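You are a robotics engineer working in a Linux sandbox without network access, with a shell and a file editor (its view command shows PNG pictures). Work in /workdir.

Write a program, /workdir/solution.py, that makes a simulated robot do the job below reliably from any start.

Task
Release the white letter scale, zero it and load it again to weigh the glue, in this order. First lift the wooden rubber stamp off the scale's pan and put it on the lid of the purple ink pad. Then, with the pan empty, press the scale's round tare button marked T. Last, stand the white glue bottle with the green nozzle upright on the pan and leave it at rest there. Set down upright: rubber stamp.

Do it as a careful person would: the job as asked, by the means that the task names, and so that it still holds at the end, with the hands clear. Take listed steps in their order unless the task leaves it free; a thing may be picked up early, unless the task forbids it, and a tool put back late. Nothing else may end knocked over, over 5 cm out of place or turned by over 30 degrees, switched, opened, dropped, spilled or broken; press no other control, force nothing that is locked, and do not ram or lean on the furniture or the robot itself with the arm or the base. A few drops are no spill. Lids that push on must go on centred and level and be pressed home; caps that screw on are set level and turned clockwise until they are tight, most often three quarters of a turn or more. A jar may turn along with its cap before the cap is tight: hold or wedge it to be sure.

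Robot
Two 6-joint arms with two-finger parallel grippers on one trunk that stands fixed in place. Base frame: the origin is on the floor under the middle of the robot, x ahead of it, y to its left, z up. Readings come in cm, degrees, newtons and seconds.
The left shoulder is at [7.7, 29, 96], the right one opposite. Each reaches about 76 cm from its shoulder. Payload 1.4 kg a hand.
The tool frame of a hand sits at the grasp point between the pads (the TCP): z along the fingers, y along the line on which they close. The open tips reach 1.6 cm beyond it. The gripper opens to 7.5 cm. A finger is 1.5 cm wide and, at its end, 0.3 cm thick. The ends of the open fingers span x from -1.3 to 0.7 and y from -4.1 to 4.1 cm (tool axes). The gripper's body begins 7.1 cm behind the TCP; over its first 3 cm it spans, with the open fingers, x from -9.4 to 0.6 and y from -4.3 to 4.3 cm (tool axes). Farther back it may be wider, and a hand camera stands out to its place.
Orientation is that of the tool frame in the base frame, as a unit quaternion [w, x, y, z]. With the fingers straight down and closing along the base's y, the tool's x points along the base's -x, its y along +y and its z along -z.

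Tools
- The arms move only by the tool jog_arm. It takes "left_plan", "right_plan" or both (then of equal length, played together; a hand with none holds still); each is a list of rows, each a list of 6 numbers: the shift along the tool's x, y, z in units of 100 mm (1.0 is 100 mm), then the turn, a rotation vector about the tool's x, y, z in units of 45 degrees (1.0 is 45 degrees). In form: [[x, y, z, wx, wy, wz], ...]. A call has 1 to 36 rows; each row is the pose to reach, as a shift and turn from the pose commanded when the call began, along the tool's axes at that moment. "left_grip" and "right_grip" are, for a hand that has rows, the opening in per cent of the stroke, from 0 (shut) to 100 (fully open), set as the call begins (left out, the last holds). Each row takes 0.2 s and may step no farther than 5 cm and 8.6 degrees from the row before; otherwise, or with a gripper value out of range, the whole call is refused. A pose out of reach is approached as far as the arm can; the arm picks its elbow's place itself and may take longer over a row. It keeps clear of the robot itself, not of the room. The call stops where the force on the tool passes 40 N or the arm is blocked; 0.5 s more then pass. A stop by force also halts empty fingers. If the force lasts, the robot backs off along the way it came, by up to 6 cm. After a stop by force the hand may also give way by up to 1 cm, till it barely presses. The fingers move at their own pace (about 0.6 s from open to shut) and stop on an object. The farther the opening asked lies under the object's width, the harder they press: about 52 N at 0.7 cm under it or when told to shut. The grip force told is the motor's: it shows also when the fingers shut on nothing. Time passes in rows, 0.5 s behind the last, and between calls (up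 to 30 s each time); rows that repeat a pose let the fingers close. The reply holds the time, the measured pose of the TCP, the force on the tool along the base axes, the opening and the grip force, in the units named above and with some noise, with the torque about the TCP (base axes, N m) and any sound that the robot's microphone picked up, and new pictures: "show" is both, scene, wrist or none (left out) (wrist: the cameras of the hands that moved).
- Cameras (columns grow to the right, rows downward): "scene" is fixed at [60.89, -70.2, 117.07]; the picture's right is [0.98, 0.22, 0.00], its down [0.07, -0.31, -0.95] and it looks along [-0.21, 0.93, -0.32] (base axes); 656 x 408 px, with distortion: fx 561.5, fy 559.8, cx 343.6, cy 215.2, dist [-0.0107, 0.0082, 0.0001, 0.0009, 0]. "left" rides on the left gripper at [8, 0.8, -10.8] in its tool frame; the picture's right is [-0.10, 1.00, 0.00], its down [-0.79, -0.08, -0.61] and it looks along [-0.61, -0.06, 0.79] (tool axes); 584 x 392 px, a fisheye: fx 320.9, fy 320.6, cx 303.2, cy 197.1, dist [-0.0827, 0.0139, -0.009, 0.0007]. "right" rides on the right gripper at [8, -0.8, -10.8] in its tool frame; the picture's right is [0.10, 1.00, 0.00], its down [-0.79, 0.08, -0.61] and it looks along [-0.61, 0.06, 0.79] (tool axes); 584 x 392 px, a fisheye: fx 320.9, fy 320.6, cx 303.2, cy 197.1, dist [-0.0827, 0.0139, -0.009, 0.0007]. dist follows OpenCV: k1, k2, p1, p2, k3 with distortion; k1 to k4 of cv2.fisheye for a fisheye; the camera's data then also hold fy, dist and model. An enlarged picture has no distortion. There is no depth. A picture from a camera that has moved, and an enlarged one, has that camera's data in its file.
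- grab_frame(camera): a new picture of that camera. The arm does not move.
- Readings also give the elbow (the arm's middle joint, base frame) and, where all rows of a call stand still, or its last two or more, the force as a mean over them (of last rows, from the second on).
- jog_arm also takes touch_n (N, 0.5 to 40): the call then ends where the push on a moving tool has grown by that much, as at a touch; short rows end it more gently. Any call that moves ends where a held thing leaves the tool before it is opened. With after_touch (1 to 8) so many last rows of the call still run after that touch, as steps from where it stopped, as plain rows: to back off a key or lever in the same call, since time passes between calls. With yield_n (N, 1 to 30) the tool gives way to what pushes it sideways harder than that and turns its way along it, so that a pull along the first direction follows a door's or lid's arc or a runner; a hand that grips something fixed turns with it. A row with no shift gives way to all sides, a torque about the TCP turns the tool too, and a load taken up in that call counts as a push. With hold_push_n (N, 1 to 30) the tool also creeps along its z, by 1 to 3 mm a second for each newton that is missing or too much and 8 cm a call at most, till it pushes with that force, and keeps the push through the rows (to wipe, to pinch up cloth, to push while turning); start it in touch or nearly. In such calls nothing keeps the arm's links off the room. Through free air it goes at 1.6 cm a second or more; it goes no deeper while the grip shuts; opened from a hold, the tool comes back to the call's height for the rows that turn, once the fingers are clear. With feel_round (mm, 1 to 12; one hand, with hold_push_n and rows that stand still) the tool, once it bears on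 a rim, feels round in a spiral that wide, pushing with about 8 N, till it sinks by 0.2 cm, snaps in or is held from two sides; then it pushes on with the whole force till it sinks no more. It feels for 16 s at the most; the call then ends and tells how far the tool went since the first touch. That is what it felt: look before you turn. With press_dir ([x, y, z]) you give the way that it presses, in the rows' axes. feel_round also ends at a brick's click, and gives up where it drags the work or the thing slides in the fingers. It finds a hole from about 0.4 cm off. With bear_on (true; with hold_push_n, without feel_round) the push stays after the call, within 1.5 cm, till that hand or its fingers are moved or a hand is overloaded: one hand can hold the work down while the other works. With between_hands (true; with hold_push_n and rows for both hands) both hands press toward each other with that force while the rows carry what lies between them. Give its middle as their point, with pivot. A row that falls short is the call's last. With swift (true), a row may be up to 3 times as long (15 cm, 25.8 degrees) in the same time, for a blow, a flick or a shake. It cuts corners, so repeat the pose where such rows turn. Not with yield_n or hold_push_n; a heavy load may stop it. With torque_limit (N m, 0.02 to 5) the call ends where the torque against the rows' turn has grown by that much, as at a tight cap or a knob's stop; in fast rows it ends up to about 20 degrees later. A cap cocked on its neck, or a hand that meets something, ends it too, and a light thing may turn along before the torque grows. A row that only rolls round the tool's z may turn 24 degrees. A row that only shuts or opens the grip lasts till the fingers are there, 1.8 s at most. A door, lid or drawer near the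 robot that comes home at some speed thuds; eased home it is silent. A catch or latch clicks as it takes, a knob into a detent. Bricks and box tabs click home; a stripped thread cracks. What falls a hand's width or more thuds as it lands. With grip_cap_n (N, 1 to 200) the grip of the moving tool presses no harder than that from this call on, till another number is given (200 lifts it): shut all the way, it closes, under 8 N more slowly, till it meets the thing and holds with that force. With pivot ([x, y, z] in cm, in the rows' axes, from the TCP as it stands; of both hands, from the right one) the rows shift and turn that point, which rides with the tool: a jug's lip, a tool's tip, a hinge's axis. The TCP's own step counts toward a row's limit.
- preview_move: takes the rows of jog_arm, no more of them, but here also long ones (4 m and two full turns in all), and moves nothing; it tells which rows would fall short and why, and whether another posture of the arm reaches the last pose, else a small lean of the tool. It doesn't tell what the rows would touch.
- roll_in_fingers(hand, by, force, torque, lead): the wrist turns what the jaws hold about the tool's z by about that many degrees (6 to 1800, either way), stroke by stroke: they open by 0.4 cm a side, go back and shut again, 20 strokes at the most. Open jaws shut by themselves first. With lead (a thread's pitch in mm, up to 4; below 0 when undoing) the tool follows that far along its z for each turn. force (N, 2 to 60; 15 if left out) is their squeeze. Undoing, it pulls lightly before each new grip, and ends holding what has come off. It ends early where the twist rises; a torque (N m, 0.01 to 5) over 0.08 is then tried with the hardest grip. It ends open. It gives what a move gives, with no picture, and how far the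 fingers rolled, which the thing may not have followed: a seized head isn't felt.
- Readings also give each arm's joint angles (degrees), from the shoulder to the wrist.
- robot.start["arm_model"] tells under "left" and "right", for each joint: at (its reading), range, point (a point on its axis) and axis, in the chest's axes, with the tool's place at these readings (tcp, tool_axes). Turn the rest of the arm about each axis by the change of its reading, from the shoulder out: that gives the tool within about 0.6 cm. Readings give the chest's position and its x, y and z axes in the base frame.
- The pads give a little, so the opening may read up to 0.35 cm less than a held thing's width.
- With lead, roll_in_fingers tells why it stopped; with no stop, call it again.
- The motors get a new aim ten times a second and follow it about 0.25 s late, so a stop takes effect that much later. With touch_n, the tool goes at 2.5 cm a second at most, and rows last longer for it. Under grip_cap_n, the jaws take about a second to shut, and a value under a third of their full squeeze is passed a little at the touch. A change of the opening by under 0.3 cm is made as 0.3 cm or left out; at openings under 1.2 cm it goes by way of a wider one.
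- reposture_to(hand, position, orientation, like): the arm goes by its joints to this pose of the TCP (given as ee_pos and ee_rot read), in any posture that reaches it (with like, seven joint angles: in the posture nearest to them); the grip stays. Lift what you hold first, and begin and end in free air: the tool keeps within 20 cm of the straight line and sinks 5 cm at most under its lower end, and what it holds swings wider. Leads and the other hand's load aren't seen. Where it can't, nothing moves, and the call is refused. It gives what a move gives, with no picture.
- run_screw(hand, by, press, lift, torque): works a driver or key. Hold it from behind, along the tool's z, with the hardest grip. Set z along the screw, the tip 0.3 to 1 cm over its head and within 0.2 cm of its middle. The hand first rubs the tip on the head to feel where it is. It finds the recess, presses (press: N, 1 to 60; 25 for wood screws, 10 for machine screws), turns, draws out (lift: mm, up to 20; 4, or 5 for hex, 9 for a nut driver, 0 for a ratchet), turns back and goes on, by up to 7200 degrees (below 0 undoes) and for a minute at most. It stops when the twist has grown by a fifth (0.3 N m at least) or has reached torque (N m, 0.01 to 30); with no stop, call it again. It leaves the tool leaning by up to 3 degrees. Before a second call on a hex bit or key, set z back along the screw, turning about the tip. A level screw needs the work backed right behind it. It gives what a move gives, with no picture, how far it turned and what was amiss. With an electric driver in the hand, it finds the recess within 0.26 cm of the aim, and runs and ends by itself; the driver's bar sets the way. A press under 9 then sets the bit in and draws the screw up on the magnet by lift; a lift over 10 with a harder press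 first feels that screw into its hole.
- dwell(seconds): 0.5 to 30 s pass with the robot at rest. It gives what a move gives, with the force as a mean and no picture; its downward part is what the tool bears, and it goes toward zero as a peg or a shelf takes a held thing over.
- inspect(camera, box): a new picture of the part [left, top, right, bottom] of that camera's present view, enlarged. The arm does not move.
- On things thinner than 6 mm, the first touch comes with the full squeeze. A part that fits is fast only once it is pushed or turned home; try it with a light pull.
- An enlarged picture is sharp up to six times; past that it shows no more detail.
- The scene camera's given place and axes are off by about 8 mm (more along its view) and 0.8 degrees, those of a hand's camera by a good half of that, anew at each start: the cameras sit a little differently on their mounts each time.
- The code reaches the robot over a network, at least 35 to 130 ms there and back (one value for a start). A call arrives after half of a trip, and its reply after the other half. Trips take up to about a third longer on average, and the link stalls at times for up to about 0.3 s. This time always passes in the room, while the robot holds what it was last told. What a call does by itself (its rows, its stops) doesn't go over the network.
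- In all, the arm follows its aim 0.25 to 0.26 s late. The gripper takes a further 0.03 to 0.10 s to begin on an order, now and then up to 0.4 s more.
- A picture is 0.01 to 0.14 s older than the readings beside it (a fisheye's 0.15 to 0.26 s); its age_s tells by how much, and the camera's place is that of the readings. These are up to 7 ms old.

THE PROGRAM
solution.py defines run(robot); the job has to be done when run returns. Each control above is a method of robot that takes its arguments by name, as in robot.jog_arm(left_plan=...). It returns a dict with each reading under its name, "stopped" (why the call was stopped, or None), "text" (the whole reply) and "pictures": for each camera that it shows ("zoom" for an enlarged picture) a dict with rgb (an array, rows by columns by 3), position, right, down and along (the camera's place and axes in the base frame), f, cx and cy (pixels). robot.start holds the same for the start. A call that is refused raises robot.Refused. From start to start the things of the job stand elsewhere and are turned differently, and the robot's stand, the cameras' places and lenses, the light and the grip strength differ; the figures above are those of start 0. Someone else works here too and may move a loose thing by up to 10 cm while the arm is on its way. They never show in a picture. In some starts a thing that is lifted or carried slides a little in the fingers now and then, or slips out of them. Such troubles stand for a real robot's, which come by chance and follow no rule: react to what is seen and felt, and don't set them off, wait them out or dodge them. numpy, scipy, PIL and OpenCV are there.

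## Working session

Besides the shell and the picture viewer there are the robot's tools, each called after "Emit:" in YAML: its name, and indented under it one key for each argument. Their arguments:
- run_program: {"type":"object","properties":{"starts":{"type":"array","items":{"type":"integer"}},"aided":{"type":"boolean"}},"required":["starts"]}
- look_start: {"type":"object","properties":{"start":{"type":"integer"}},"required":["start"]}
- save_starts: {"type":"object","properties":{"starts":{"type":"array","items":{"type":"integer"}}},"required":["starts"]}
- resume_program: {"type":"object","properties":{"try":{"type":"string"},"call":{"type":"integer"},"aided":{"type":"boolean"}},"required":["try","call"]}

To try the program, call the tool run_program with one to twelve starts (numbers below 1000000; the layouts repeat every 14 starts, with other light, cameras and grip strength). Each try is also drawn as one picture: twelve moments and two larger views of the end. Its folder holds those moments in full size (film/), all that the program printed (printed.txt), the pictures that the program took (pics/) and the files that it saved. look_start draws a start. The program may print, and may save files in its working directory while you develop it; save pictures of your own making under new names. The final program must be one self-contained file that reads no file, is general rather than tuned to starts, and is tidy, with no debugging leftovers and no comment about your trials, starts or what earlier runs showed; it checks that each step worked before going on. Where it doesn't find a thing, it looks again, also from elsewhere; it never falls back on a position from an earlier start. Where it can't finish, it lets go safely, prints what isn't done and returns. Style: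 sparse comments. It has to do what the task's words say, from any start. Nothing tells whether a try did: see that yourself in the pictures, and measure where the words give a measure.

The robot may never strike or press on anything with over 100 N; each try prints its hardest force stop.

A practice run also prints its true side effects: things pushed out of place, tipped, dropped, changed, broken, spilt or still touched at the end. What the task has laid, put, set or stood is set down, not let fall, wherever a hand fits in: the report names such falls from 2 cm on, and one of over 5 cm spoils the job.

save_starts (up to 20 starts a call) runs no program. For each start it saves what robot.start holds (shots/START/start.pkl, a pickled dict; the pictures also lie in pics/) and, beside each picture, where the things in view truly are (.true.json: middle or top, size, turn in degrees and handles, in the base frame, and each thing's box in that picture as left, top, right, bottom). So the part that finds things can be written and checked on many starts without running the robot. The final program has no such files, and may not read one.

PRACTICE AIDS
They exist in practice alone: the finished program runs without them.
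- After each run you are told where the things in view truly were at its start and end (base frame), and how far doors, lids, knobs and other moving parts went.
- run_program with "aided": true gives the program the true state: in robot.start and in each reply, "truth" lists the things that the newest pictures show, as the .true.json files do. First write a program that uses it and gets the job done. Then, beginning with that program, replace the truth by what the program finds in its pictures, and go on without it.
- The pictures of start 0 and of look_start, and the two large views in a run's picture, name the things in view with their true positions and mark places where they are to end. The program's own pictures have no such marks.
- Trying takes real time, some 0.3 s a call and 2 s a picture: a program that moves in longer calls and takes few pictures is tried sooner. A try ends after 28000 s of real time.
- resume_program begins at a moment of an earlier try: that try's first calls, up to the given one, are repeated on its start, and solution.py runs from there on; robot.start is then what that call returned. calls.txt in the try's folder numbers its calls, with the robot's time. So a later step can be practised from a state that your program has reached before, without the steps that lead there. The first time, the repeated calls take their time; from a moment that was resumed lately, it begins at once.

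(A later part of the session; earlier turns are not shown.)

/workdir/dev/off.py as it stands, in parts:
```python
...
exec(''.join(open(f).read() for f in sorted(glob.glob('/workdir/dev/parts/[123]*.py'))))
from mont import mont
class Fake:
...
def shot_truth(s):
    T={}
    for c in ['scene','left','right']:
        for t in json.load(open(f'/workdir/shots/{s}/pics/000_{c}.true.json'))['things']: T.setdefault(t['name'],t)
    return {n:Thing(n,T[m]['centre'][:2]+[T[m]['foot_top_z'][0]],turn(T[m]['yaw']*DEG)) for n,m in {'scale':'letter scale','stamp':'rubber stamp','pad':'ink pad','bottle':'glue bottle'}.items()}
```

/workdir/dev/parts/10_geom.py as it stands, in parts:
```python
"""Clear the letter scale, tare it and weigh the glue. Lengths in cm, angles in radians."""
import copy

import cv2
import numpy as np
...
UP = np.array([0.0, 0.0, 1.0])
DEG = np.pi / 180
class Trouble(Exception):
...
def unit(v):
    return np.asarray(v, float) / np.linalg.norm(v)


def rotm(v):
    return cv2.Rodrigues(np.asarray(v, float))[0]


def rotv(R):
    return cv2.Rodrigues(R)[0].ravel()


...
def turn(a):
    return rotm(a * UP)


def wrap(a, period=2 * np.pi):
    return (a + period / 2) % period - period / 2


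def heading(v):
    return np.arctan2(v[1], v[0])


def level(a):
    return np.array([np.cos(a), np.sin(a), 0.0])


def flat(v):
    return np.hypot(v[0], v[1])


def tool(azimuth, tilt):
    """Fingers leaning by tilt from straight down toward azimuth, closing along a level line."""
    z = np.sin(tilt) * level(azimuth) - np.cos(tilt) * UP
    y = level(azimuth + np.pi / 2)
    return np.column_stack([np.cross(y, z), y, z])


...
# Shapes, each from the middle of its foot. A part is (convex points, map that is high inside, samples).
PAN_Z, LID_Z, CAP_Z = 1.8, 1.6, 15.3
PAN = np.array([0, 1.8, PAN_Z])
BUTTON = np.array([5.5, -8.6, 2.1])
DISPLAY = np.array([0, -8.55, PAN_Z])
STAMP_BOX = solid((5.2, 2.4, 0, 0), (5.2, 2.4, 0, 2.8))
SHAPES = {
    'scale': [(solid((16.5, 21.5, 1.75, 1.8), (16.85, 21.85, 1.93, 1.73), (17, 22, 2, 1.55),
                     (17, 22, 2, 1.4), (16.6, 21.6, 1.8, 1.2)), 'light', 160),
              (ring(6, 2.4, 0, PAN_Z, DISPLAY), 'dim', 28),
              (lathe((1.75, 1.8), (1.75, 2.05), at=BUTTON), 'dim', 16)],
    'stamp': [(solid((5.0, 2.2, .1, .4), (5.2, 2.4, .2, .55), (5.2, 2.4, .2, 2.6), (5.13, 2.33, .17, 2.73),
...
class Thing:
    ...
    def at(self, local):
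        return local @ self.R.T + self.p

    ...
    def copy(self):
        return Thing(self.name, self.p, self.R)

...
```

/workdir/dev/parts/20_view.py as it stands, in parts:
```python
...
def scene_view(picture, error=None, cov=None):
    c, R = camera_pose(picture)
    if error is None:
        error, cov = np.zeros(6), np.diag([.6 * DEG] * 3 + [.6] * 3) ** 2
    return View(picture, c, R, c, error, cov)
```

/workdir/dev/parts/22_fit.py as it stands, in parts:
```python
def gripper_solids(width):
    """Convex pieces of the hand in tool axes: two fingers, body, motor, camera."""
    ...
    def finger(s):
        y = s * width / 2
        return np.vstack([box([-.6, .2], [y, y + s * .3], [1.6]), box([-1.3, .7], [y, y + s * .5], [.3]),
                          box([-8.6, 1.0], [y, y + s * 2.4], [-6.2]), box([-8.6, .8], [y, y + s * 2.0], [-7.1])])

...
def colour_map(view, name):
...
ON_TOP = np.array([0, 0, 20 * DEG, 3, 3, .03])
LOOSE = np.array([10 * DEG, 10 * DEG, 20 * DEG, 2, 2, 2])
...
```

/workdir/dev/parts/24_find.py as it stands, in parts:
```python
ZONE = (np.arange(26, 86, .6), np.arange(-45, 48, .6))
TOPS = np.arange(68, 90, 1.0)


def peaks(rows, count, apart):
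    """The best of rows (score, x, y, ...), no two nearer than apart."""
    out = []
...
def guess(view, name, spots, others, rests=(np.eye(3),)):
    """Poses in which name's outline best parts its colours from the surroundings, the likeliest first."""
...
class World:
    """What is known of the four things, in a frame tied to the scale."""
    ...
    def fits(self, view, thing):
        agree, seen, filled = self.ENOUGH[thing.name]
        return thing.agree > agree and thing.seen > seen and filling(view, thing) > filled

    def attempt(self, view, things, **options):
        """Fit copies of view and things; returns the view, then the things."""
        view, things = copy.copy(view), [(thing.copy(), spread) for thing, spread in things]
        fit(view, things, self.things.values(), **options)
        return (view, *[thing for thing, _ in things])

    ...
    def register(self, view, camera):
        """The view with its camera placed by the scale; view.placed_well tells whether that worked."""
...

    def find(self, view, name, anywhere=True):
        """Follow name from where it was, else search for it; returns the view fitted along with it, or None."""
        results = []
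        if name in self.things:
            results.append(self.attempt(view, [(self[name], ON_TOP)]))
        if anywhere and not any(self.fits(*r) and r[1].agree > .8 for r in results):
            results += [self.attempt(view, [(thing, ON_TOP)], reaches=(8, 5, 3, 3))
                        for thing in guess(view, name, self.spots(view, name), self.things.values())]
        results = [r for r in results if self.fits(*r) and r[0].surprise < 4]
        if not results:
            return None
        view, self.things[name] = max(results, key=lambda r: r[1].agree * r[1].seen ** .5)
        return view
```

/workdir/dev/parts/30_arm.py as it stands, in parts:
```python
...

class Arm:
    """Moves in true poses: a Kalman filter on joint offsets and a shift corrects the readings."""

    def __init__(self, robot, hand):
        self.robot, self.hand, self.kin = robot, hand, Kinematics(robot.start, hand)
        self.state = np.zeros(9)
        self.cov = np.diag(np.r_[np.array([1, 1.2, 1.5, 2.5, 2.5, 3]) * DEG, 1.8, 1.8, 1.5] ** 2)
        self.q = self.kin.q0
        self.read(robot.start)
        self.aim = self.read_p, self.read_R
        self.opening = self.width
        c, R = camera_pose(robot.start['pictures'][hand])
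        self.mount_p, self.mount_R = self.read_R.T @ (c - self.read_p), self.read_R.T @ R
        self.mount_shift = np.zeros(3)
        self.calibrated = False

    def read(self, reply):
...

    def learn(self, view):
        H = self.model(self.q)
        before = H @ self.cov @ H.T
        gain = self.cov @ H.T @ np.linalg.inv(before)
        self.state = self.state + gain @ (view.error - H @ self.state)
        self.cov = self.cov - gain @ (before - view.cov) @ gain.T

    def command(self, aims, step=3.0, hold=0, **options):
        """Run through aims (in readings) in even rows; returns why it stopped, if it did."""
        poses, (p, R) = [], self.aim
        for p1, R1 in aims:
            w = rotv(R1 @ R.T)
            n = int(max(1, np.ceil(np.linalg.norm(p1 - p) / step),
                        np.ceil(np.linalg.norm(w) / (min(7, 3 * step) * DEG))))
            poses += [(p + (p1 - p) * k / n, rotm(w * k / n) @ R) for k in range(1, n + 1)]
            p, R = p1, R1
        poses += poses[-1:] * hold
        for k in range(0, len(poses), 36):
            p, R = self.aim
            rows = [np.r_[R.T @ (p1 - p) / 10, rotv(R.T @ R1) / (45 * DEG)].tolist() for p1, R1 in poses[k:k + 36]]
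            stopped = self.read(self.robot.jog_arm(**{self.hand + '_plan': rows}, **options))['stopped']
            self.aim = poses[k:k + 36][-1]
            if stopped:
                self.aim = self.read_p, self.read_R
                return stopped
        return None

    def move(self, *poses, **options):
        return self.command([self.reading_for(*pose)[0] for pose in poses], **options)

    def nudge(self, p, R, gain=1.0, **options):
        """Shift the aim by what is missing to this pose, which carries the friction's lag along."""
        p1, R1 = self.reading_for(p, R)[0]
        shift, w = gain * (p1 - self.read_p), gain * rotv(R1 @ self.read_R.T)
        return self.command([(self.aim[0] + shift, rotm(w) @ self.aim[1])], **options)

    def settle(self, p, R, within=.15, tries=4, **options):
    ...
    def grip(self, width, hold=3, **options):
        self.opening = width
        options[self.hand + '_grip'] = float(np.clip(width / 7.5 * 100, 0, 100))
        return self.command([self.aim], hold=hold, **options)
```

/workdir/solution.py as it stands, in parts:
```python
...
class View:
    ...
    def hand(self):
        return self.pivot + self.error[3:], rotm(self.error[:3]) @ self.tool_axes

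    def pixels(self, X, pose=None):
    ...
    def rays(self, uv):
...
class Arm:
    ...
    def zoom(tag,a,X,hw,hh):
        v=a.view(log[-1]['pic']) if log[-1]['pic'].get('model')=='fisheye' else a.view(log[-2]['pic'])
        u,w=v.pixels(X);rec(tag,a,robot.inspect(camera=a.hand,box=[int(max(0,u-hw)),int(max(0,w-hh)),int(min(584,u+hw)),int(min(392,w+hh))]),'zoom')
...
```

View /workdir/dev/a.png

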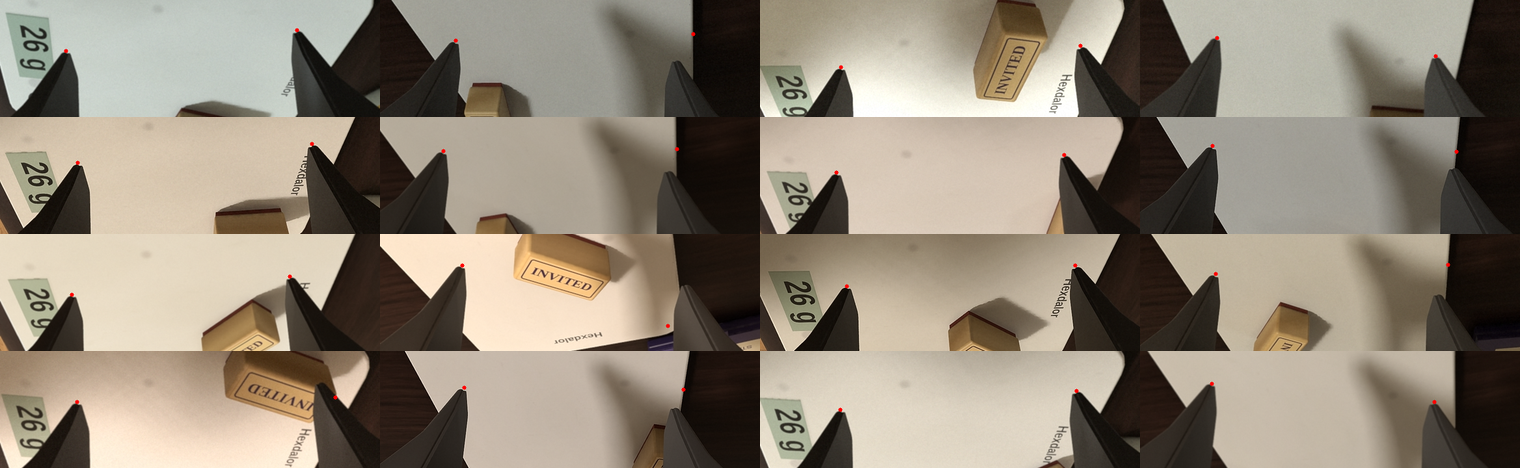

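```bash
cd /workdir/dev
python - <<'EOF'
f='parts/30_arm.py';s=open(f).read()
s=s.replace('''    def learn(self, view):''','''    def zoom(self, view, X, half):
        """An enlarged picture round the point X, which view shows."""
        size = np.array(view.rgb.shape[1::-1])
        corner = np.clip(view.pixels(X) - half, 0, size - 2 * half).astype(int)
        box = [*corner.tolist(), *(corner + 2 * half).tolist()]
        return self.view(self.robot.inspect(camera=self.hand, box=box)['pictures']['zoom'])

    def calibrate(self, view):
        """Find how the camera sits on its mount from the two fingertips."""
        p, R = view.hand()
        view = self.zoom(view, p + R @ APEX, int(13 * self.width + 35))
        p, R = view.hand()
        tips = APEX + np.outer([-1, 1], [0, self.width / 2 + .15, 0])
        found = [find_apex(view, p + (tip + [[0, 0, 0], [-.8, 0, -.8], [0, np.sign(tip[1]) * .3, -1.1]]) @ R.T)
                 for tip in tips]
        across = [np.eye(3) - np.outer(d, d) for d in view.rays(np.array(found)[:, :2]) @ R]
        c = np.linalg.solve(sum(across), sum(A @ tip for A, tip in zip(across, tips)))
        miss, shift = np.linalg.norm(across[0] @ (c - tips[0])), c - self.mount_p
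        note('tips', self.hand, shift, miss, np.array(found)[:, 2])  #D
        if min(f[2] for f in found) > .3 and miss < .06 and np.linalg.norm(shift) < 1.4:
            self.state[6:] -= R @ shift
            self.mount_shift, self.calibrated = shift, True

    def learn(self, view):''')
s=s.replace('''class Arm:
''','''APEX = np.array([.65, 0, 1.7])


def find_apex(view, wedge):
    """Pixel and contrast of the dark fingertip that is expected as wedge (apex, a point on each edge)."""
    light = colour_map(view, 'light')
    light = np.minimum(light / max(np.percentile(light, 90), .1), .7)
    uv = view.pixels(wedge)
    size = int(.55 * view.picture['f'] / np.linalg.norm(wedge[0] - view.c))
    v, u = np.indices((2 * size + 1,) * 2) - size
    angle = np.abs(wrap(np.arctan2(v, u) - heading(unit(uv[1] - uv[0]) + unit(uv[2] - uv[0]))))
    r = np.hypot(u, v) / size
    inside, outside = (angle < 20 * DEG) & (r < 1), (angle > 40 * DEG) & (r > .2) & (r < .7)
    score = cv2.filter2D(light, -1, outside / outside.sum() - inside / inside.sum())
    v, u = np.indices(score.shape)
    score[np.hypot(u - uv[0, 0], v - uv[0, 1]) > 2.2 * size] = 0
    i, j = np.unravel_index(np.argmax(score), score.shape)
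    return j, i, score[i, j]


class Arm:
''')
s=s.replace("        self.calibrated = False\n","        self.calibrated = self.surveyed = self.parked = False\n        self.held = None\n")
s=s.replace("        poses, (p, R) = [], self.aim\n","        poses, (p, R) = [], self.aim\n        self.parked = False\n")
s=s.replace('''            if stopped:
                self.aim''','''            if stopped:
                note('STOP', self.hand, stopped, self.force)  #D
                self.aim''')
open(f,'w').write(s)

f='parts/22_fit.py';s=open(f).read()
s=s.replace('''box([-.6, .2], [y, y + s * .3], [1.6]), box([-1.3, .7], [y, y + s * .5], [.3]),''','''box([-.4, .5], [y, y + s * .3], [1.6]), box([-1.3, .7], [y, y + s * .5], [.3]),''')
open(f,'w').write(s)

f='parts/24_find.py';s=open(f).read()
a=s.index('    def find(self')
s=s[:a]+'''    def find(self, view, name, anywhere=True):
        """Follow name from where it was, else search for it; returns the view fitted along with it, or None."""
        known, results = self.things.get(name), []
        if known:
            results.append(self.attempt(view, [(known, ON_TOP)]))
        if anywhere and not any(self.fits(*r) and r[1].agree > .8 for r in results):
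            results += [self.attempt(view, [(thing, ON_TOP)], reaches=(8, 5, 3, 3))
                        for thing in guess(view, name, self.spots(view, name), self.things.values())]

        def merit(thing):
            return thing.agree - .005 * (flat(thing.p - known.p) if known else 0)

        results = [r for r in results if self.fits(*r) and merit(r[1]) > .6 and r[0].surprise < 4]
        if not results:
            return None
        view, self.things[name] = max(results, key=lambda r: merit(r[1]) * r[1].seen ** .5)
        return view

    def gap(self, points, but=()):
        """How much room points have to spare from the table and the things."""
        room = points[:, 2].min() - self.table - .5
        for name, thing in self.things.items():
            for half, lo, hi, margin in BULK[name] * (name not in but):
                local = thing.local(points)
                d = np.c_[np.abs(local[:, :2]) - half, np.abs(local[:, 2] - (lo + hi) / 2) - (hi - lo) / 2]
                room = min(room, (np.linalg.norm(np.maximum(d, 0), axis=1) + np.minimum(d.max(1), 0)).min() - margin)
        return room
'''
s=s.replace('''TOPS = np.arange(68, 90, 1.0)
''','''TOPS = np.arange(68, 90, 1.0)
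# Boxes to keep off: half length and width, bottom, top, margin.
BULK = {'scale': [([8.5, 11], 0, PAN_Z, .5)], 'pad': [([5.5, 3.8], 0, LID_Z, .5)], 'stamp': [([2.6, 1.2], 0, 2.8, .7)],
        'bottle': [([3.85, 2.2], 0, 14, 1.2), ([1.4, 1.4], 14, 19.6, 1.2)]}
''')
open(f,'w').write(s)
f='parts/10_geom.py';s=open(f).read()
s=s.replace("CAP_Z = 1.8, 1.6, 15.3","CAP_Z = 1.8, 1.6, 15.2").replace("import copy\n","import copy\nimport functools\n")
open(f,'w').write(s)
EOF
cat > parts/35_plan.py <<'EOF'


@functools.lru_cache(None)
def hand_points(width):
    out = []
    for P in gripper_solids(width):
        out += [(P[:, None] * (1 - t) + P * t).reshape(-1, 3) for t in (0, .17, .33, .5)]
    out = np.vstack(out)
    return out[np.unique((out / 1.2).round(), axis=0, return_index=True)[1]]


def backed(pose, distance):
    return pose[0] - distance * pose[1][:, 2], pose[1]


def raised(pose, height):
    return pose[0] + height * UP, pose[1]


def between(a, b, t):
    return a[0] + t * (b[0] - a[0]), rotm(t * rotv(b[1] @ a[1].T)) @ a[1]


def radial(arm, p):
    return heading(p - arm.kin.points[0])


def in_hand(thing, pose):
    return Thing(thing.name, (thing.p - pose[0]) @ pose[1], pose[1].T @ thing.R)


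def in_room(held, pose):
    return Thing(held.name, pose[0] + pose[1] @ held.p, pose[1] @ held.R)


def bulk(thing):
    return thing.at(STAMP_BOX if thing.name == 'stamp' else SHAPES['bottle'][1][0])


def room(world, pose, width, held=None, but=()):
    points = pose[0] + hand_points(round(width * 2) / 2) @ pose[1].T
    if not held:
        return world.gap(points, but)
    return min(world.gap(points, (*but, held.name)), world.gap(bulk(in_room(held, pose)), (*but, held.name)))


def setting(held, R, spot):
    """The hand's pose, turned by R, that rests the held thing on spot."""
    P = bulk(held) @ R.T
    return spot - np.r_[(P.min(0) + P.max(0))[:2] / 2, P[:, 2].min()], R


class Grasp:
    """A way to take the stamp or the bottle, which follows the thing when it is seen anew."""

    def __init__(self, arm, thing, azimuth, tilt, width, cost):
        self.arm, self.thing, self.azimuth, self.tilt, self.width, self.cost = arm, thing.copy(), azimuth, tilt, width, cost

    def pose(self, thing):
        if thing.name == 'bottle':
            return thing.at(CAP_Z * UP), tool(self.azimuth, self.tilt)
        R = tool(self.azimuth + wrap(thing.yaw - self.thing.yaw, np.pi), self.tilt)
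        return thing.p + 1.7 * UP - R @ [-.2, 0, .8], R


def grasps(arm, thing):
    out = radial(arm, thing.p)
    if thing.name == 'bottle':
        for off in (0, -15, 15, -30, 30):
            for tilt in (72, 80, 88, 62):
                yield Grasp(arm, thing, out + off * DEG, tilt * DEG, 2.85, abs(off) / 60 + abs(tilt - 74) / 30)
        return
    for quarter in range(4):
        for skew in (0, -10, 10):
            azimuth = thing.yaw + (90 * quarter + skew) * DEG
            if abs(wrap(azimuth - out)) < 65 * DEG:
                for tilt in (38, 30, 22, 45, 50, 55):
                    cost = abs(skew) / 20 + abs(tilt - 38) / 60 + .15 * (quarter % 2)
                    yield Grasp(arm, thing, azimuth, tilt * DEG, (2.4, 5.2)[quarter % 2], cost)


def ease(arm, world, pose, width, held=None, but=()):
    """From 0 to 2 where the hand has reach and room for this pose and for backing off from it, else below 0."""
    spare = min(room(world, pose, width, None, but), 1)
    if held:
        spare = min(spare, world.gap(bulk(in_room(held, pose)) + UP, but))
    if spare < -.3:
        return -9
    margin = arm.margin(*pose)
    if margin > 0:
        margin = min(margin, arm.margin(*backed(pose, 6)) + 4 * DEG)
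    return min(margin / (14 * DEG), 1.2) + min(spare, .3) * 2 if margin > 0 else -9


def best_setting(arm, world, held, R, spots):
    """The easiest pose that sets the held thing on one of spots, with the hand turned about the vertical from R."""
    options = []
    for k, spot in enumerate(spots):
        out = wrap(radial(arm, spot) + np.pi / 2 - heading(R[:, 1]))
        for angle in out + np.array([0, -15, 15, -30, 30]) * DEG:
            pose = setting(held, turn(angle) @ R, spot)
            options.append((ease(arm, world, pose, 7.5, held, [held.name]) - .25 * k - .2 * abs(angle), pose))
        if max(o[0] for o in options) > 1:
            break
    return max(options, key=lambda o: o[0])


def best_grasp(arms, world, name, spots):
    thing, options = world[name], []
    for arm in arms:
        for grasp in grasps(arm, thing):
            options.append((ease(arm, world, grasp.pose(thing), 7.5, but=[name]) - grasp.cost, grasp))
    best = -2, None
    for score, grasp in sorted(options, key=lambda o: -o[0]):
        if score <= best[0]:
            break
        pose = grasp.pose(thing)
        score = min(score, best_setting(grasp.arm, world, in_hand(thing, pose), pose[1], spots)[0] - grasp.cost)
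        best = max(best, (score, grasp), key=lambda o: o[0])
    note('plan', name, best[0], *([best[1].arm.hand, best[1].width, (best[1].azimuth - radial(best[1].arm, thing.p)) / DEG, best[1].tilt / DEG] if best[1] else []))  #D
    return best[1]


def route(arm, world, goal):
    """Poses that lead to goal with room to spare, as straight as can be."""
    start, inward = arm.pose(), -level(radial(arm, (arm.pose()[0] + goal[0]) / 2))
    middle = between(start, goal, .5)
    routes = [[goal]]
    for back, up in ((3, 0), (6, 0), (10, 0), (14, 0)) if arm.held else ((0, 5), (6, 5), (12, 8), (18, 12)):
        shift = back * inward + up * UP
        routes += [[(middle[0] + shift, middle[1]), goal], [(start[0] + shift, start[1]), (goal[0] + shift, goal[1]), goal]]
    enough = min(.7, *[room(world, pose, arm.width, arm.held) - .1 for pose in (start, goal)])
    rated = []
    for poses in routes:
        samples = [between(a, b, t) for a, b in zip([start] + poses, poses) for t in np.arange(.1, 1, .1)]
        spare = min(room(world, pose, arm.width, arm.held) for pose in samples)
        spare -= 2 * any(arm.margin(*pose) < 0 for pose in poses[:-1])
        if spare >= enough:
            return poses
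        rated.append((spare, poses))
    note('tight route', max(r[0] for r in rated))  #D
    return max(rated, key=lambda r: r[0])[1]
EOF
cat > parts/40_job.py <<'EOF'


class Job:
    def __init__(self, robot):
        self.robot, self.world = robot, World()
        self.arms = [Arm(robot, hand) for hand in ('left', 'right')]
        self.scene = None, None

    def spot(self, view, names, anywhere=True):
        self.seen = []
        for name in names if 'scale' in self.world.things else ():
            fitted = self.world.find(view, name, anywhere)
            if fitted:
                view = fitted
                self.seen.append(name)
        report(self, view, names)  #D
        return view

    def watch(self, *names):
        """Look through the scene camera; tells whether it shows all of names."""
        view = scene_view(self.robot.grab_frame(camera='scene')['pictures']['scene'], *self.scene)
        view = self.world.register(view, 'scene')
        if view.placed_well:
            self.scene = view.error, view.cov + np.diag([1e-6] * 3 + [.01] * 3)
        self.spot(view, names)
        return len(self.seen) == len(names)

    def look(self, arm, *names):
        """Look through a hand's camera, which also tells where that hand truly is."""
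        view = arm.look()
        if arm.surveyed and not arm.calibrated and not arm.held and arm.width > 3:
            arm.calibrate(view)
            view = arm.view(view.picture)
        self.view = self.spot(self.world.register(view, arm.hand), names)
        arm.learn(self.view)
        return len(self.seen) == len(names)

    def travel(self, arm, pose):
        if arm.move(*route(arm, self.world, pose)):
            raise Trouble('the hand was stopped on its way')

    def park(self, arm):
        if not arm.parked:
            side = 1 if arm.hand == 'left' else -1
            home = np.array([27, side * 32, 101.0]), tool(0, 0)
            if 'scale' in self.world.things:
                self.travel(arm, home)
            else:
                arm.move(home)
            arm.parked = True

    def overlook(self, arm, point, tilt=15 * DEG, distance=15):
        R = tool(radial(arm, point), tilt)
        return point - distance * R @ unit(APEX - arm.mount_p) - R @ APEX, R

    def use(self, arm):
        """Clear the other arm away and, the first time, find this one's errors over the scale."""
        self.park(self.arms[arm is self.arms[0]])
        if arm.surveyed:
            return
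        arm.grip(4.5, hold=0)
        for offset in ([0, 0, 0], [0, 0, 0], [-2, -2.5, 0], [2, -2.5, 0], [0, 2.5, 0]):
            self.travel(arm, self.overlook(arm, self.world['scale'].at(PAN_Z * UP + offset)))
            self.look(arm)
            arm.surveyed |= self.view.placed_well
            if arm.calibrated:
                break
        if not arm.surveyed:
            raise Trouble(f'the {arm.hand} camera does not show the scale')

    def search(self, name):
        if self.watch(name):
            return
        raise Trouble(f'the {name} is not to be seen')

    def close_in(self, arm, name, stages):
        """Go through stages (functions of the thing that give a pose), and check at each that it stays put."""
        for k, stage in enumerate(stages):
            before = self.world[name].copy()
            if k == 0:
                self.travel(arm, stage(before))
            elif arm.nudge(*stage(before), step=1.5) or not arm.settle(*stage(before), within=.25, tries=2):
                raise Trouble(f'the hand did not get to the {name}')
            if not self.look(arm, name):
                raise Trouble(f'the {name} is not where it was')
            if flat(self.world[name].p - before.p) > (1.5 if k else 3):
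                raise Trouble(f'the {name} has moved')

    def take(self, name, spots):
        grasp = best_grasp(self.arms, self.world, name, spots)
        if not grasp:
            raise Trouble(f'the {name} is out of reach')
        arm = self.arm = grasp.arm
        self.use(arm)
        arm.grip(7.5, hold=0)
        if name == 'stamp':
            stages = [lambda t, d=d: backed(grasp.pose(t), d) for d in (11, 5, 1)]
        else:
            stages = [lambda t: (t.at(18 * UP) - 18 * level(grasp.azimuth), tool(grasp.azimuth, 50 * DEG)),
                      lambda t: backed(grasp.pose(t), 8), lambda t: backed(grasp.pose(t), 1)]
        self.close_in(arm, name, stages)
        pose = grasp.pose(self.world[name])
        arm.settle(*pose)
        note('at grasp', arm.pose()[0] - pose[0], arm.force)  #D
        self.look(arm, name)  #D
        arm.grip(0, hold=4)
        note('closed', arm.width, arm.reply[arm.hand + '_finger_force'], arm.force)  #D
        if abs(arm.width + .15 - grasp.width) > .55:
            raise Trouble(f'the fingers missed the {name}')
        thing, pose = self.world[name], arm.pose()
        arm.held = in_hand(thing, pose)
        arm.held.p[1] = 0
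        return arm

    def check_held(self, arm):
        """See how the thing sits in the fingers."""
        view = self.view
        _, thing = self.world.attempt(view, [(in_room(arm.held, view.hand()), LOOSE * .5)])
        held = in_hand(thing, view.hand())
        note('held', held.p - arm.held.p, rotv(held.R @ arm.held.R.T) / DEG, thing.agree, thing.seen, arm.width)  #D

    def carry(self, arm, pose):
        for goal in route(arm, self.world, pose):
            start = arm.pose()
            n = int(np.linalg.norm(goal[0] - start[0]) / 7) + 1
            for k in range(1, n + 1):
                if arm.nudge(*between(start, goal, k / n), step=1.5):
                    raise Trouble('the hand was stopped while carrying')
                note('carry', arm.pose()[0] - between(start, goal, k / n)[0], arm.force, arm.width)  #D

    def put(self, arm, target, spots):
        name = arm.held.name
        p, R = arm.pose()
        lifted = p + (self.world.table + PAN_Z + 1.6 - self.world[name].p[2]) * UP, R
        arm.nudge(*lifted, step=1.0)
        arm.settle(*lifted, within=.3, tries=3)
        self.world.things[name] = in_room(arm.held, arm.pose())
        self.look(arm)
        self.check_held(arm)
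        for _ in range(2):
            score, pose = best_setting(arm, self.world, arm.held, R, spots())
            self.carry(arm, raised(pose, 1.6))
            self.world.things[name] = in_room(arm.held, arm.pose())
            self.look(arm, *[target] * (target == 'pad'))
            self.check_held(arm)
        self.watch(name)  #D
        pose = setting(arm.held, pose[1], spots()[0])
        arm.settle(*raised(pose, 1.2), within=.25)
        for k in range(9):  #D
            arm.command([(arm.aim[0] - .35 * UP, arm.aim[1])], hold=1)  #D
            note('down', arm.pose()[0] - pose[0], arm.aim[0] - arm.read_p, rotv(arm.pose()[1] @ pose[1].T) / DEG, arm.force)  #D
            if arm.pose()[0][2] < pose[0][2] - .6:  #D
                break  #D
        self.world.things[name] = Thing(name, np.r_[in_room(arm.held, arm.pose()).p[:2], spots()[0][2]], turn(in_room(arm.held, arm.pose()).yaw))
        arm.held = None
        arm.grip(7.5)
        note('opened', arm.pose()[0] - pose[0], arm.force)  #D
        arm.nudge(*raised(backed(arm.pose(), 9), .5), step=1.5)
        self.look(arm, name)

    def clear_pan(self):
        def spots():
            return [self.world['pad'].at(LID_Z * UP)]

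        self.put(self.take('stamp', spots()), 'pad', spots)

    def tare(self):
        def over(scale, height):
            return scale.at(BUTTON) + height * UP - R @ [.3, 0, 1.6], R

        scale, options = self.world['scale'], []
        for arm in self.arms:
            for tilt in (15, 22, 30):
                R = tool(radial(arm, scale.at(BUTTON)), tilt * DEG)
                options.append((ease(arm, self.world, over(scale, 1), 0) - tilt / 50, arm, R))
        _, arm, R = max(options, key=lambda o: o[0])
        self.use(arm)
        arm.grip(0, hold=0)
        self.travel(arm, backed(over(self.world['scale'], 1), 8))
        self.look(arm)
        arm.zoom(self.view, self.world['scale'].at(DISPLAY), 80)  #D
        for height in (4, 1.2):
            arm.nudge(*over(self.world['scale'], height), step=1.5)
            arm.settle(*over(self.world['scale'], height), within=.2)
            self.look(arm)
        arm.settle(*over(self.world['scale'], 1), within=.15)
        pose = over(self.world['scale'], 0)
        for k in range(9):  #D
            arm.command([(arm.aim[0] - .4 * UP, arm.aim[1])], hold=1)  #D
            note('press', arm.pose()[0] - pose[0], arm.aim[0] - arm.read_p, arm.force, [l for l in arm.reply['text'].split('\n') if 'sound' in l.lower()])  #D
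            if k in (3, 6, 8): self.look(arm)  #D
        arm.move(backed(over(self.world['scale'], 1), 8))
        self.look(arm)
        arm.zoom(self.view, self.world['scale'].at(DISPLAY), 80)  #D

    def weigh(self):
        def spots():
            return [self.world['scale'].at(PAN)]

        self.put(self.take('bottle', spots()), 'scale', spots)


def run(robot):
    job = Job(robot)
    job.watch('bottle', 'pad', 'stamp')
    job.clear_pan()
    job.tare()
    job.weigh()
    for arm in job.arms:
        job.park(arm)
    job.watch('bottle', 'pad', 'stamp')
EOF
cat > hook.py <<'EOF'


import pickle, time, traceback
np.set_printoptions(precision=2, suppress=True, linewidth=200)
CLOCK = [0, 0]


def note(*a):
    print(f'[{CLOCK[1]}|{CLOCK[0]:.0f}]', *[f'{x:.2f}' if isinstance(x, (float, np.floating)) else x for x in a])


def report(job, view, names):
    W = job.world
    note('look', view.arm.hand if view.arm else 'scene', f'ok{int(getattr(view, "placed_well", 0))}',
         *[f'{n}={W[n].p.round(1)} y{W[n].yaw / DEG:.0f} a{W[n].agree:.2f} s{W[n].seen:.2f}' if n in job.seen else n + '=NONE' for n in names],
         *(['err', (view.error[:3] / DEG).round(1), view.error[3:].round(1)] if view.arm else []))
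    VIEWS.append((CLOCK[1], view, {n: t.copy() for n, t in W.things.items()}))


VIEWS = []


class Proxy:
    def __init__(s, robot):
        s.robot, s.start, s.Refused, s.log = robot, robot.start, robot.Refused, []

    def __getattr__(s, name):
        def call(**k):
            r = getattr(s.robot, name)(**k)
            CLOCK[0] = r.get('clock', CLOCK[0]); CLOCK[1] += 1
            s.log.append((name, k, r))
            return r
        return call


_run = run


def run(robot):
    p = Proxy(robot)
    try:
        _run(p)
    except Exception:
        print(traceback.format_exc()[-700:])
    pickle.dump(dict(start=p.start, log=p.log), open('log.pkl', 'wb'))
EOF
cat > build.sh <<'EOF'
cd /workdir/dev
if [ "$1" = final ]; then cat parts/*.py | grep -v '#D$' > ../solution.py; else cat parts/*.py hook.py > ../solution.py; fi
python -m py_compile ../solution.py && wc -l ../solution.py; rm -rf ../__pycache__
EOF
sed -i "s/^from mont import mont/from mont import mont\ndef note(*a): print(*[f'{x:.2f}' if isinstance(x,(float,np.floating)) else x for x in a])/" off.py
cat > t16.py <<'EOF'
from off import *
for s in range(14):
    d=pickle.load(open(f'../shots/{s}/start.pkl','rb'));W=World();W.things=shot_truth(s);W.table=76.
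    A=[Arm(Fake(d),h) for h in('left','right')];t0=time.time();print(s,end=' ')
    best_grasp(A,W,'stamp',[W['pad'].at(LID_Z*UP)]);W.things['stamp'].p=W['pad'].at(LID_Z*UP);print(f'{time.time()-t0:.1f}s',end=' ')
    best_grasp(A,W,'bottle',[W['scale'].at(PAN)])
print(len(hand_points(7.5)))
EOF
python t16.py; sh build.sh
```

```text
0 plan stamp 1.54 left 2.40 56.53 45.00
0.3s plan bottle 1.72 right 2.85 0.00 72.00
1 plan stamp 1.64 left 5.20 340.44 38.00
0.2s plan bottle 1.72 right 2.85 0.00 72.00
2 plan stamp 1.79 left 2.40 342.16 38.00
0.2s plan bottle 1.71 right 2.85 0.00 72.00
3 plan stamp 1.78 left 2.40 349.35 38.00
0.1s plan bottle 1.73 right 2.85 0.00 72.00
4 plan stamp 0.95 right 5.20 341.39 50.00
0.7s plan bottle 1.73 left 2.85 0.00 72.00
5 plan stamp 1.78 left 2.40 41.30 38.00
0.2s plan bottle 1.72 right 2.85 0.00 72.00
6 plan stamp 0.30 left 5.20 404.08 50.00
0.5s plan bottle 1.73 right 2.85 0.00 72.00
7 plan stamp 1.74 left 2.40 63.30 38.00
0.2s plan bottle 1.73 left 2.85 0.00 72.00
8 plan stamp 1.76 left 2.40 57.76 38.00
0.2s plan bottle 1.73 right 2.85 0.00 72.00
9 plan stamp 0.82 right 2.40 52.56 55.00
0.1s plan bottle 1.73 right 2.85 0.00 72.00
10 plan stamp 1.47 left 5.20 334.33 45.00
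0.4s plan bottle 1.73 left 2.85 0.00 72.00
11 plan stamp 1.75 left 2.40 336.62 38.00
0.1s plan bottle 1.73 right 2.85 0.00 72.00
12 plan stamp 1.35 left 5.20 -9.29 55.00
0.3s plan bottle 1.73 right 2.85 0.00 72.00
13 plan stamp 1.78 left 2.40 4.24 38.00
0.4s plan bottle 1.71 left 2.85 0.00 72.00
470
1204 ../solution.py
```

Emit:
run_program:
  starts: [0]

```text
start 0: the program ran to its end; ended at 101 s after 104 calls; force stops 0; side effects: none; picture: runs/005_start0/film.png
truly, at the start (base frame, cm): rubber stamp middle [57.0, -1.3, 79.2], turned 25.0 degrees; ink pad middle [61.6, 14.1, 76.6], turned -47.0 degrees; letter scale tare button middle [45.9, -11.4, 77.9], slid to -0.0 (shut 0.0, open 0.2); glue bottle middle [68.1, -2.4, 84.2], turned 27.0 degrees; letter scale pan top [49.4, -0.1, 77.8], turned -45.0 degrees; letter scale middle [48.1, -1.4, 76.9], turned -45.0 degrees; left table drawer middle [25.9, 28.8, 66.4], slid to 0.0 (shut 0.0, open 31.0); ink pad lid middle [61.7, 14.2, 77.4], turned to -0.0 degrees (shut 0.0, open 125.0); glue nozzle middle [68.1, -2.4, 93.5], turned to 0.0 degrees (shut 0.0, open 180.0); long thin paper wedge middle [58.5, 33.0, 76.0], its own corners [[53.8, 31.5, 76.0], [54.4, 30.3, 76.0], [63.1, 35.0, 76.0], [62.7, 35.2, 76.0]], 100% lying open; long wide paper wedge middle [58.9, 34.4, 76.0], its own corners [[53.6, 33.5, 76.1], [53.7, 31.6, 76.0], [64.2, 36.2, 76.1], [53.6, 33.5, 76.1]], 100% lying open; paper strip middle [59.9, 36.5, 76.0], its own corners [[57.8, 34.5, 76.0], [57.8, 34.5, 76.0], [61.5, 38.1, 76.0], [59.9, 37.4, 76.0]], 100% lying open; paper strip middle [58.0, 39.1, 76.0], its own corners [[55.4, 38.8, 76.0], [60.2, 37.9, 76.0], [60.6, 39.5, 76.0], [55.7, 40.1, 76.0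]], 100% lying open
truly, at the end (base frame, cm): rubber stamp middle [62.8, 13.8, 78.9], turned 44.0 degrees; ink pad middle [61.6, 14.1, 76.6], turned -47.0 degrees; letter scale tare button middle [45.9, -11.4, 77.9], slid to -0.0 (shut 0.0, open 0.2); glue bottle middle [59.7, -4.9, 84.2], turned 31.0 degrees; letter scale pan top [49.4, -0.1, 77.8], turned -45.0 degrees; glue nozzle middle [59.7, -4.9, 93.5], turned to 0.0 degrees (shut 0.0, open 180.0); letter scale middle [48.1, -1.4, 76.9], turned -45.0 degrees; ink pad lid middle [61.7, 14.2, 77.4], turned to -0.0 degrees (shut 0.0, open 125.0); letter middle [32.5, 53.8, 76.0], its own corners [[21.7, 49.1, 76.0], [29.8, 42.3, 76.0], [43.3, 58.4, 76.0], [35.2, 65.2, 76.0]], 100% lying open; left table drawer middle [25.9, 28.8, 66.4], slid to 0.0 (shut 0.0, open 31.0); cutting mat middle [74.2, 24.7, 76.1], turned -45.0 degrees; ruler middle [86.9, 9.3, 76.3], turned 10.0 degrees; long thin paper wedge middle [58.5, 33.0, 76.0], its own corners [[53.8, 31.5, 76.0], [54.4, 30.3, 76.0], [63.1, 35.0, 76.0], [62.7, 35.2, 76.0]], 100% lying open; long wide paper wedge middle [58.9, 34.4, 76.0], its own corners [[53.6, 33.5, 76.1], [53.7, 31.6, 76.0], [64.2, 36.2, 76.1], [53.6, 33.5, 76.1]], 100% lying open; paper strip middle [58.0, 39.1, 76.0], its own corners [[55.4, 38.8, 76.0], [60.2, 37.9, 76.0], [60.6, 39.5, 76.0], [55.7, 40.1, 76.0]], 100% lying open; chrysanthemum spray middle [52.3, 41.9, 78.2], turned -45.0 degrees
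truly, parts that move: letter scale tare button slides from 0 (shut) to 2 (open) mm: -0 at the start, -0 to 2 on the way, -0 at the end; left table drawer slides from 0 (shut) to 310 (open) mm: 0 at the start, 0 to 0 on the way, 0 at the end; ink pad lid turns from 0 (shut) to 125 (open) degrees: -0 at the start, -0 to -0 on the way, -0 at the end; glue nozzle turns from 0 (shut) to 180 (open) degrees: 0 at the start, 0 to 0 on the way, 0 at the end; right table drawer slides from 0 (shut) to 310 (open) mm: 0 at the start, 0 to 0 on the way, 0 at the end
|61] look right ok1 err [-2.1  1.8  1.3] [ 0.4 -0.3 -0. ]
[65|63] look right ok1 err [-2.   1.6  1.3] [ 0.5 -0.3  0.1]
[70|68] press [-0.01 -0.01  0.78] [-0.16 -0.07 -0.46] [0.7 0.2 2.5] []
[71|69] press [ 0.02 -0.02  0.57] [-0.19 -0.06 -0.66] [2.7 1.4 0.8] []
[72|70] press [-0.02  0.01  0.09] [-0.15 -0.09 -0.57] [ 0.4 -0.1  1.5] []
[73|71] press [ 0.01  0.03 -0.06] [-0.18 -0.11 -0.82] [0.1 0.1 2.7] []
[74|71] look right ok1 err [-2.2  1.8  1.2] [ 0.5 -0.4  0. ]
[75|72] press [-0.06 -0.12 -0.21] [-0.17 -0.09 -1.15] [ 0.4 -0.1  3.5] []
[76|73] press [-0.03 -0.15 -0.34] [-0.2  -0.05 -1.42] [-2.6  0.1  4.9] []
[77|74] press [-0.03 -0.15 -0.38] [-0.2  -0.05 -1.78] [-1.4 -1.2  7.2] []
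[78|74] look right ok1 err [-2.1  1.8  1.2] [ 0.5 -0.4  0.1]
[79|75] press [-0.02 -0.09 -0.37] [-0.18 -0.07 -2.15] [-0.4  0.4  9.6] []
[80|76] press [-0.03 -0.07 -0.4 ] [-0.17 -0.09 -2.52] [-1.1 -0.8 11.3] []
[81|76] look right ok1 err [-2.1  1.9  1.2] [ 0.5 -0.4  0.1]
[83|78] look right ok1 err [-2.3  1.9  1. ] [ 0.5 -0.5 -0. ]
[84|78] plan bottle 1.72 right 2.85 0.00 72.00
[87|82] look right ok1 bottle=[68.9 -1.7 76.5] y25 a0.76 s0.94 err [-2.2  2.   0.7] [ 0.5 -0.1 -0.7]
[90|85] look right ok0 bottle=[68.4 -2.1 76.5] y24 a0.93 s0.51 err [-2.1  2.2  0.2] [ 0.7  0.2 -1. ]
[93|88] look right ok0 bottle=[68.3 -2.2 76.5] y92 a0.72 s0.42 err [-2.3  2.3  0.3] [ 0.7  0.2 -1. ]
[95|90] at grasp [ 0.01 -0.09 -0.09] [-6.1 -2.7  0.7]
[96|90] look right ok0 bottle=[68.2 -2.1 76.5] y21 a0.69 s0.45 err [-2.3  2.3  0.3] [ 0.7  0.2 -1. ]
[97|92] closed 2.78 51.60 [-5.1 -2.2  1.4]
[102|97] look right ok0 err [-2.3  2.3  0.2] [ 0.8  0.3 -1. ]
[102|97] held [-0.    0.02  0.  ] [ 0.08  0.01 -0.05] 1.00 0.01 0.22
[103|99] carry [ 0.36 -0.32  0.43] [7.5 3.  1. ] 0.22
[104|101] STOP right stopped in row 5 (right hand): the held thing left the tool; the commanded pose is now the measured one [ 0.  -0.6 -0.2]
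Traceback (most recent call last):
  File "solution.py", line 1201, in run
    _run(p)
    ~~~~^^^
  File "solution.py", line 1156, in run
    job.weigh()
    ~~~~~~~~~^^
  File "solution.py", line 1148, in weigh
    self.put(self.take('bottle', spots()), 'scale', spots)
    ~~~~~~~~^^^^^^^^^^^^^^^^^^^^^^^^^^^^^^^^^^^^^^^^^^^^^^
  File "solution.py", line 1090, in put
    self.carry(arm, raised(pose, 1.6))
    ~~~~~~~~~~^^^^^^^^^^^^^^^^^^^^^^^^
  File "solution.py", line 1076, in carry
    raise Trouble('the hand was stopped while carrying')
<run_path>.Trouble: the hand was stopped while carrying
```

```bash
cd /workdir; head -62 runs/005_start0/printed.txt | cut -c1-190
```

```text
[1|0] look scene ok1 bottle=[68.1 -1.3 76.5] y38 a0.78 s0.89 pad=[61.4 14.8 76.5] y133 a0.99 s0.81 stamp=[57.2 -0.7 78.3] y27 a0.94 s1.00
[1|0] plan stamp 1.59 left 5.20 327.52 38.00
[5|7] look left ok1 err [-0.9  2.3  5.3] [ 0.8  0.8 -0.8]
[8|8] tips left [-1.01  0.13  0.92] 0.00 [0.58 0.55]
[8|8] look left ok1 err [-1.1  3.9  4.7] [-0.1  1.6 -0.2]
[11|11] look left ok1 stamp=[57.2 -0.3 78.3] y25 a0.89 s1.00 err [-2.2  5.6  2.5] [-0.2  1.7 -0.4]
[15|15] look left ok1 stamp=[56.6 -0.5 78.3] y26 a0.97 s1.00 err [-2.1  5.3  2.6] [-0.2  1.8 -0.3]
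[19|18] look left ok1 stamp=[56.6 -0.6 78.3] y26 a0.94 s1.00 err [-1.8  5.4  2.7] [-0.4  1.9 -0.4]
[21|20] at grasp [0.04 0.1  0.07] [-4.6  3.   1.5]
[22|20] look left ok1 stamp=[56.6 -0.6 78.2] y26 a1.00 s1.00 err [-1.7  5.3  2.8] [-0.3  2.  -0.4]
[23|22] closed 5.12 51.50 [-4.1  2.5  0.1]
[27|25] look left ok1 err [-1.7  5.5  2.9] [-0.4  2.  -0.6]
[27|25] held [-0.1   0.03  0.07] [-0.43 -0.92  0.56] 1.00 0.66 5.12
[28|26] carry [-0.09 -0.48 -0.01] [10.  -4.1 -1.5] 5.09
[29|28] carry [0.02 0.13 0.1 ] [ 0.6 -1.5 -1.2] 5.06
[30|29] carry [ 0.06 -0.04  0.04] [10.5 -3.4 -0.7] 5.06
[31|29] look left ok1 pad=[61.3 15.2 76.5] y134 a0.78 s0.55 err [-3.6  4.6  2.8] [-0.5  1.6 -0.4]
[31|29] held [ 0.29 -0.03  0.28] [ 0.13 -0.13  0.43] 0.15 0.69 5.06
[32|31] carry [-0.09 -0.01 -0.02] [ 8.2 -2.5 -0.9] 5.06
[33|31] look left ok1 pad=[61.2 15.2 76.5] y134 a0.73 s0.58 err [-3.6  4.6  2.8] [-0.5  1.7 -0.3]
[33|31] held [ 0.22 -0.04  0.4 ] [-0.19 -0.15 -0.06] 0.13 0.67 5.06
[34|31] look scene ok1 stamp=[61.4 14.8 78.1] y47 a0.67 s1.00
[38|36] down [0.1  0.05 1.39] [ 0.14  0.06 -0.04] [-0.26 -0.46  0.12] [ 5.6 -1.1 -0.6]
[39|37] down [ 0.18 -0.01  1.35] [ 0.06  0.13 -0.36] [-0.25 -0.74  0.13] [ 1.2 -0.7  1.6]
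[40|38] down [ 0.25 -0.03  1.34] [-0.01  0.15 -0.7 ] [-0.23 -0.97  0.19] [-0.7 -0.1  1.6]
[41|39] down [ 0.45 -0.09  1.31] [-0.21  0.21 -1.03] [-0.39 -1.35  0.12] [ 0.5 -0.1  2.7]
[42|40] down [ 0.55 -0.14  1.27] [-0.31  0.26 -1.35] [-0.48 -1.82  0.15] [ 0.1 -0.7  3.4]
[43|41] down [ 0.67 -0.18  1.25] [-0.43  0.31 -1.69] [-0.61 -2.14  0.13] [0.9 0.  3.9]
[44|42] down [ 0.76 -0.22  1.23] [-0.52  0.35 -2.02] [-0.76 -2.52  0.09] [-3.  -0.2  4.8]
[45|43] down [ 0.84 -0.31  1.21] [-0.6   0.44 -2.35] [-0.94 -2.73 -0.07] [-1.9  0.8  6.3]
[46|44] down [ 1.02 -0.33  1.21] [-0.77  0.46 -2.71] [-1.08 -3.06 -0.09] [-1.3  0.9  7. ]
[47|46] opened [ 0.45 -0.18 -0.6 ] [-1.  -0.6  1.9]
[49|48] look left ok1 stamp=[62.7 15.  78.1] y46 a0.87 s1.00 err [-4.   4.2  2.8] [-0.4  1.4 -0.2]
[53|55] look right ok1 err [-2.4  1.7  1. ] [ 1.4 -0.1 -0.6]
[56|56] tips right [-1.05  0.13  0.82] 0.01 [0.48 0.38]
[56|56] look right ok1 err [-2.5  1.6  1. ] [ 0.5 -0.8 -0.1]
[59|59] look right ok1 err [-2.1  1.9  1.2] [ 0.4 -0.4 -0. ]
[62|61] look right ok1 err [-2.1  1.8  1.3] [ 0.4 -0.3 -0. ]
[65|63] look right ok1 err [-2.   1.6  1.3] [ 0.5 -0.3  0.1]
[70|68] press [-0.01 -0.01  0.78] [-0.16 -0.07 -0.46] [0.7 0.2 2.5] []
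[71|69] press [ 0.02 -0.02  0.57] [-0.19 -0.06 -0.66] [2.7 1.4 0.8] []
[72|70] press [-0.02  0.01  0.09] [-0.15 -0.09 -0.57] [ 0.4 -0.1  1.5] []
[73|71] press [ 0.01  0.03 -0.06] [-0.18 -0.11 -0.82] [0.1 0.1 2.7] []
[74|71] look right ok1 err [-2.2  1.8  1.2] [ 0.5 -0.4  0. ]
[75|72] press [-0.06 -0.12 -0.21] [-0.17 -0.09 -1.15] [ 0.4 -0.1  3.5] []
[76|73] press [-0.03 -0.15 -0.34] [-0.2  -0.05 -1.42] [-2.6  0.1  4.9] []
[77|74] press [-0.03 -0.15 -0.38] [-0.2  -0.05 -1.78] [-1.4 -1.2  7.2] []
[78|74] look right ok1 err [-2.1  1.8  1.2] [ 0.5 -0.4  0.1]
[79|75] press [-0.02 -0.09 -0.37] [-0.18 -0.07 -2.15] [-0.4  0.4  9.6] []
[80|76] press [-0.03 -0.07 -0.4 ] [-0.17 -0.09 -2.52] [-1.1 -0.8 11.3] []
[81|76] look right ok1 err [-2.1  1.9  1.2] [ 0.5 -0.4  0.1]
[83|78] look right ok1 err [-2.3  1.9  1. ] [ 0.5 -0.5 -0. ]
[84|78] plan bottle 1.72 right 2.85 0.00 72.00
[87|82] look right ok1 bottle=[68.9 -1.7 76.5] y25 a0.76 s0.94 err [-2.2  2.   0.7] [ 0.5 -0.1 -0.7]
[90|85] look right ok0 bottle=[68.4 -2.1 76.5] y24 a0.93 s0.51 err [-2.1  2.2  0.2] [ 0.7  0.2 -1. ]
[93|88] look right ok0 bottle=[68.3 -2.2 76.5] y92 a0.72 s0.42 err [-2.3  2.3  0.3] [ 0.7  0.2 -1. ]
[95|90] at grasp [ 0.01 -0.09 -0.09] [-6.1 -2.7  0.7]
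[96|90] look right ok0 bottle=[68.2 -2.1 76.5] y21 a0.69 s0.45 err [-2.3  2.3  0.3] [ 0.7  0.2 -1. ]
[97|92] closed 2.78 51.60 [-5.1 -2.2  1.4]
[102|97] look right ok0 err [-2.3  2.3  0.2] [ 0.8  0.3 -1. ]
[102|97] held [-0.    0.02  0.  ] [ 0.08  0.01 -0.05] 1.00 0.01 0.22
[103|99] carry [ 0.36 -0.32  0.43] [7.5 3.  1. ] 0.22
```

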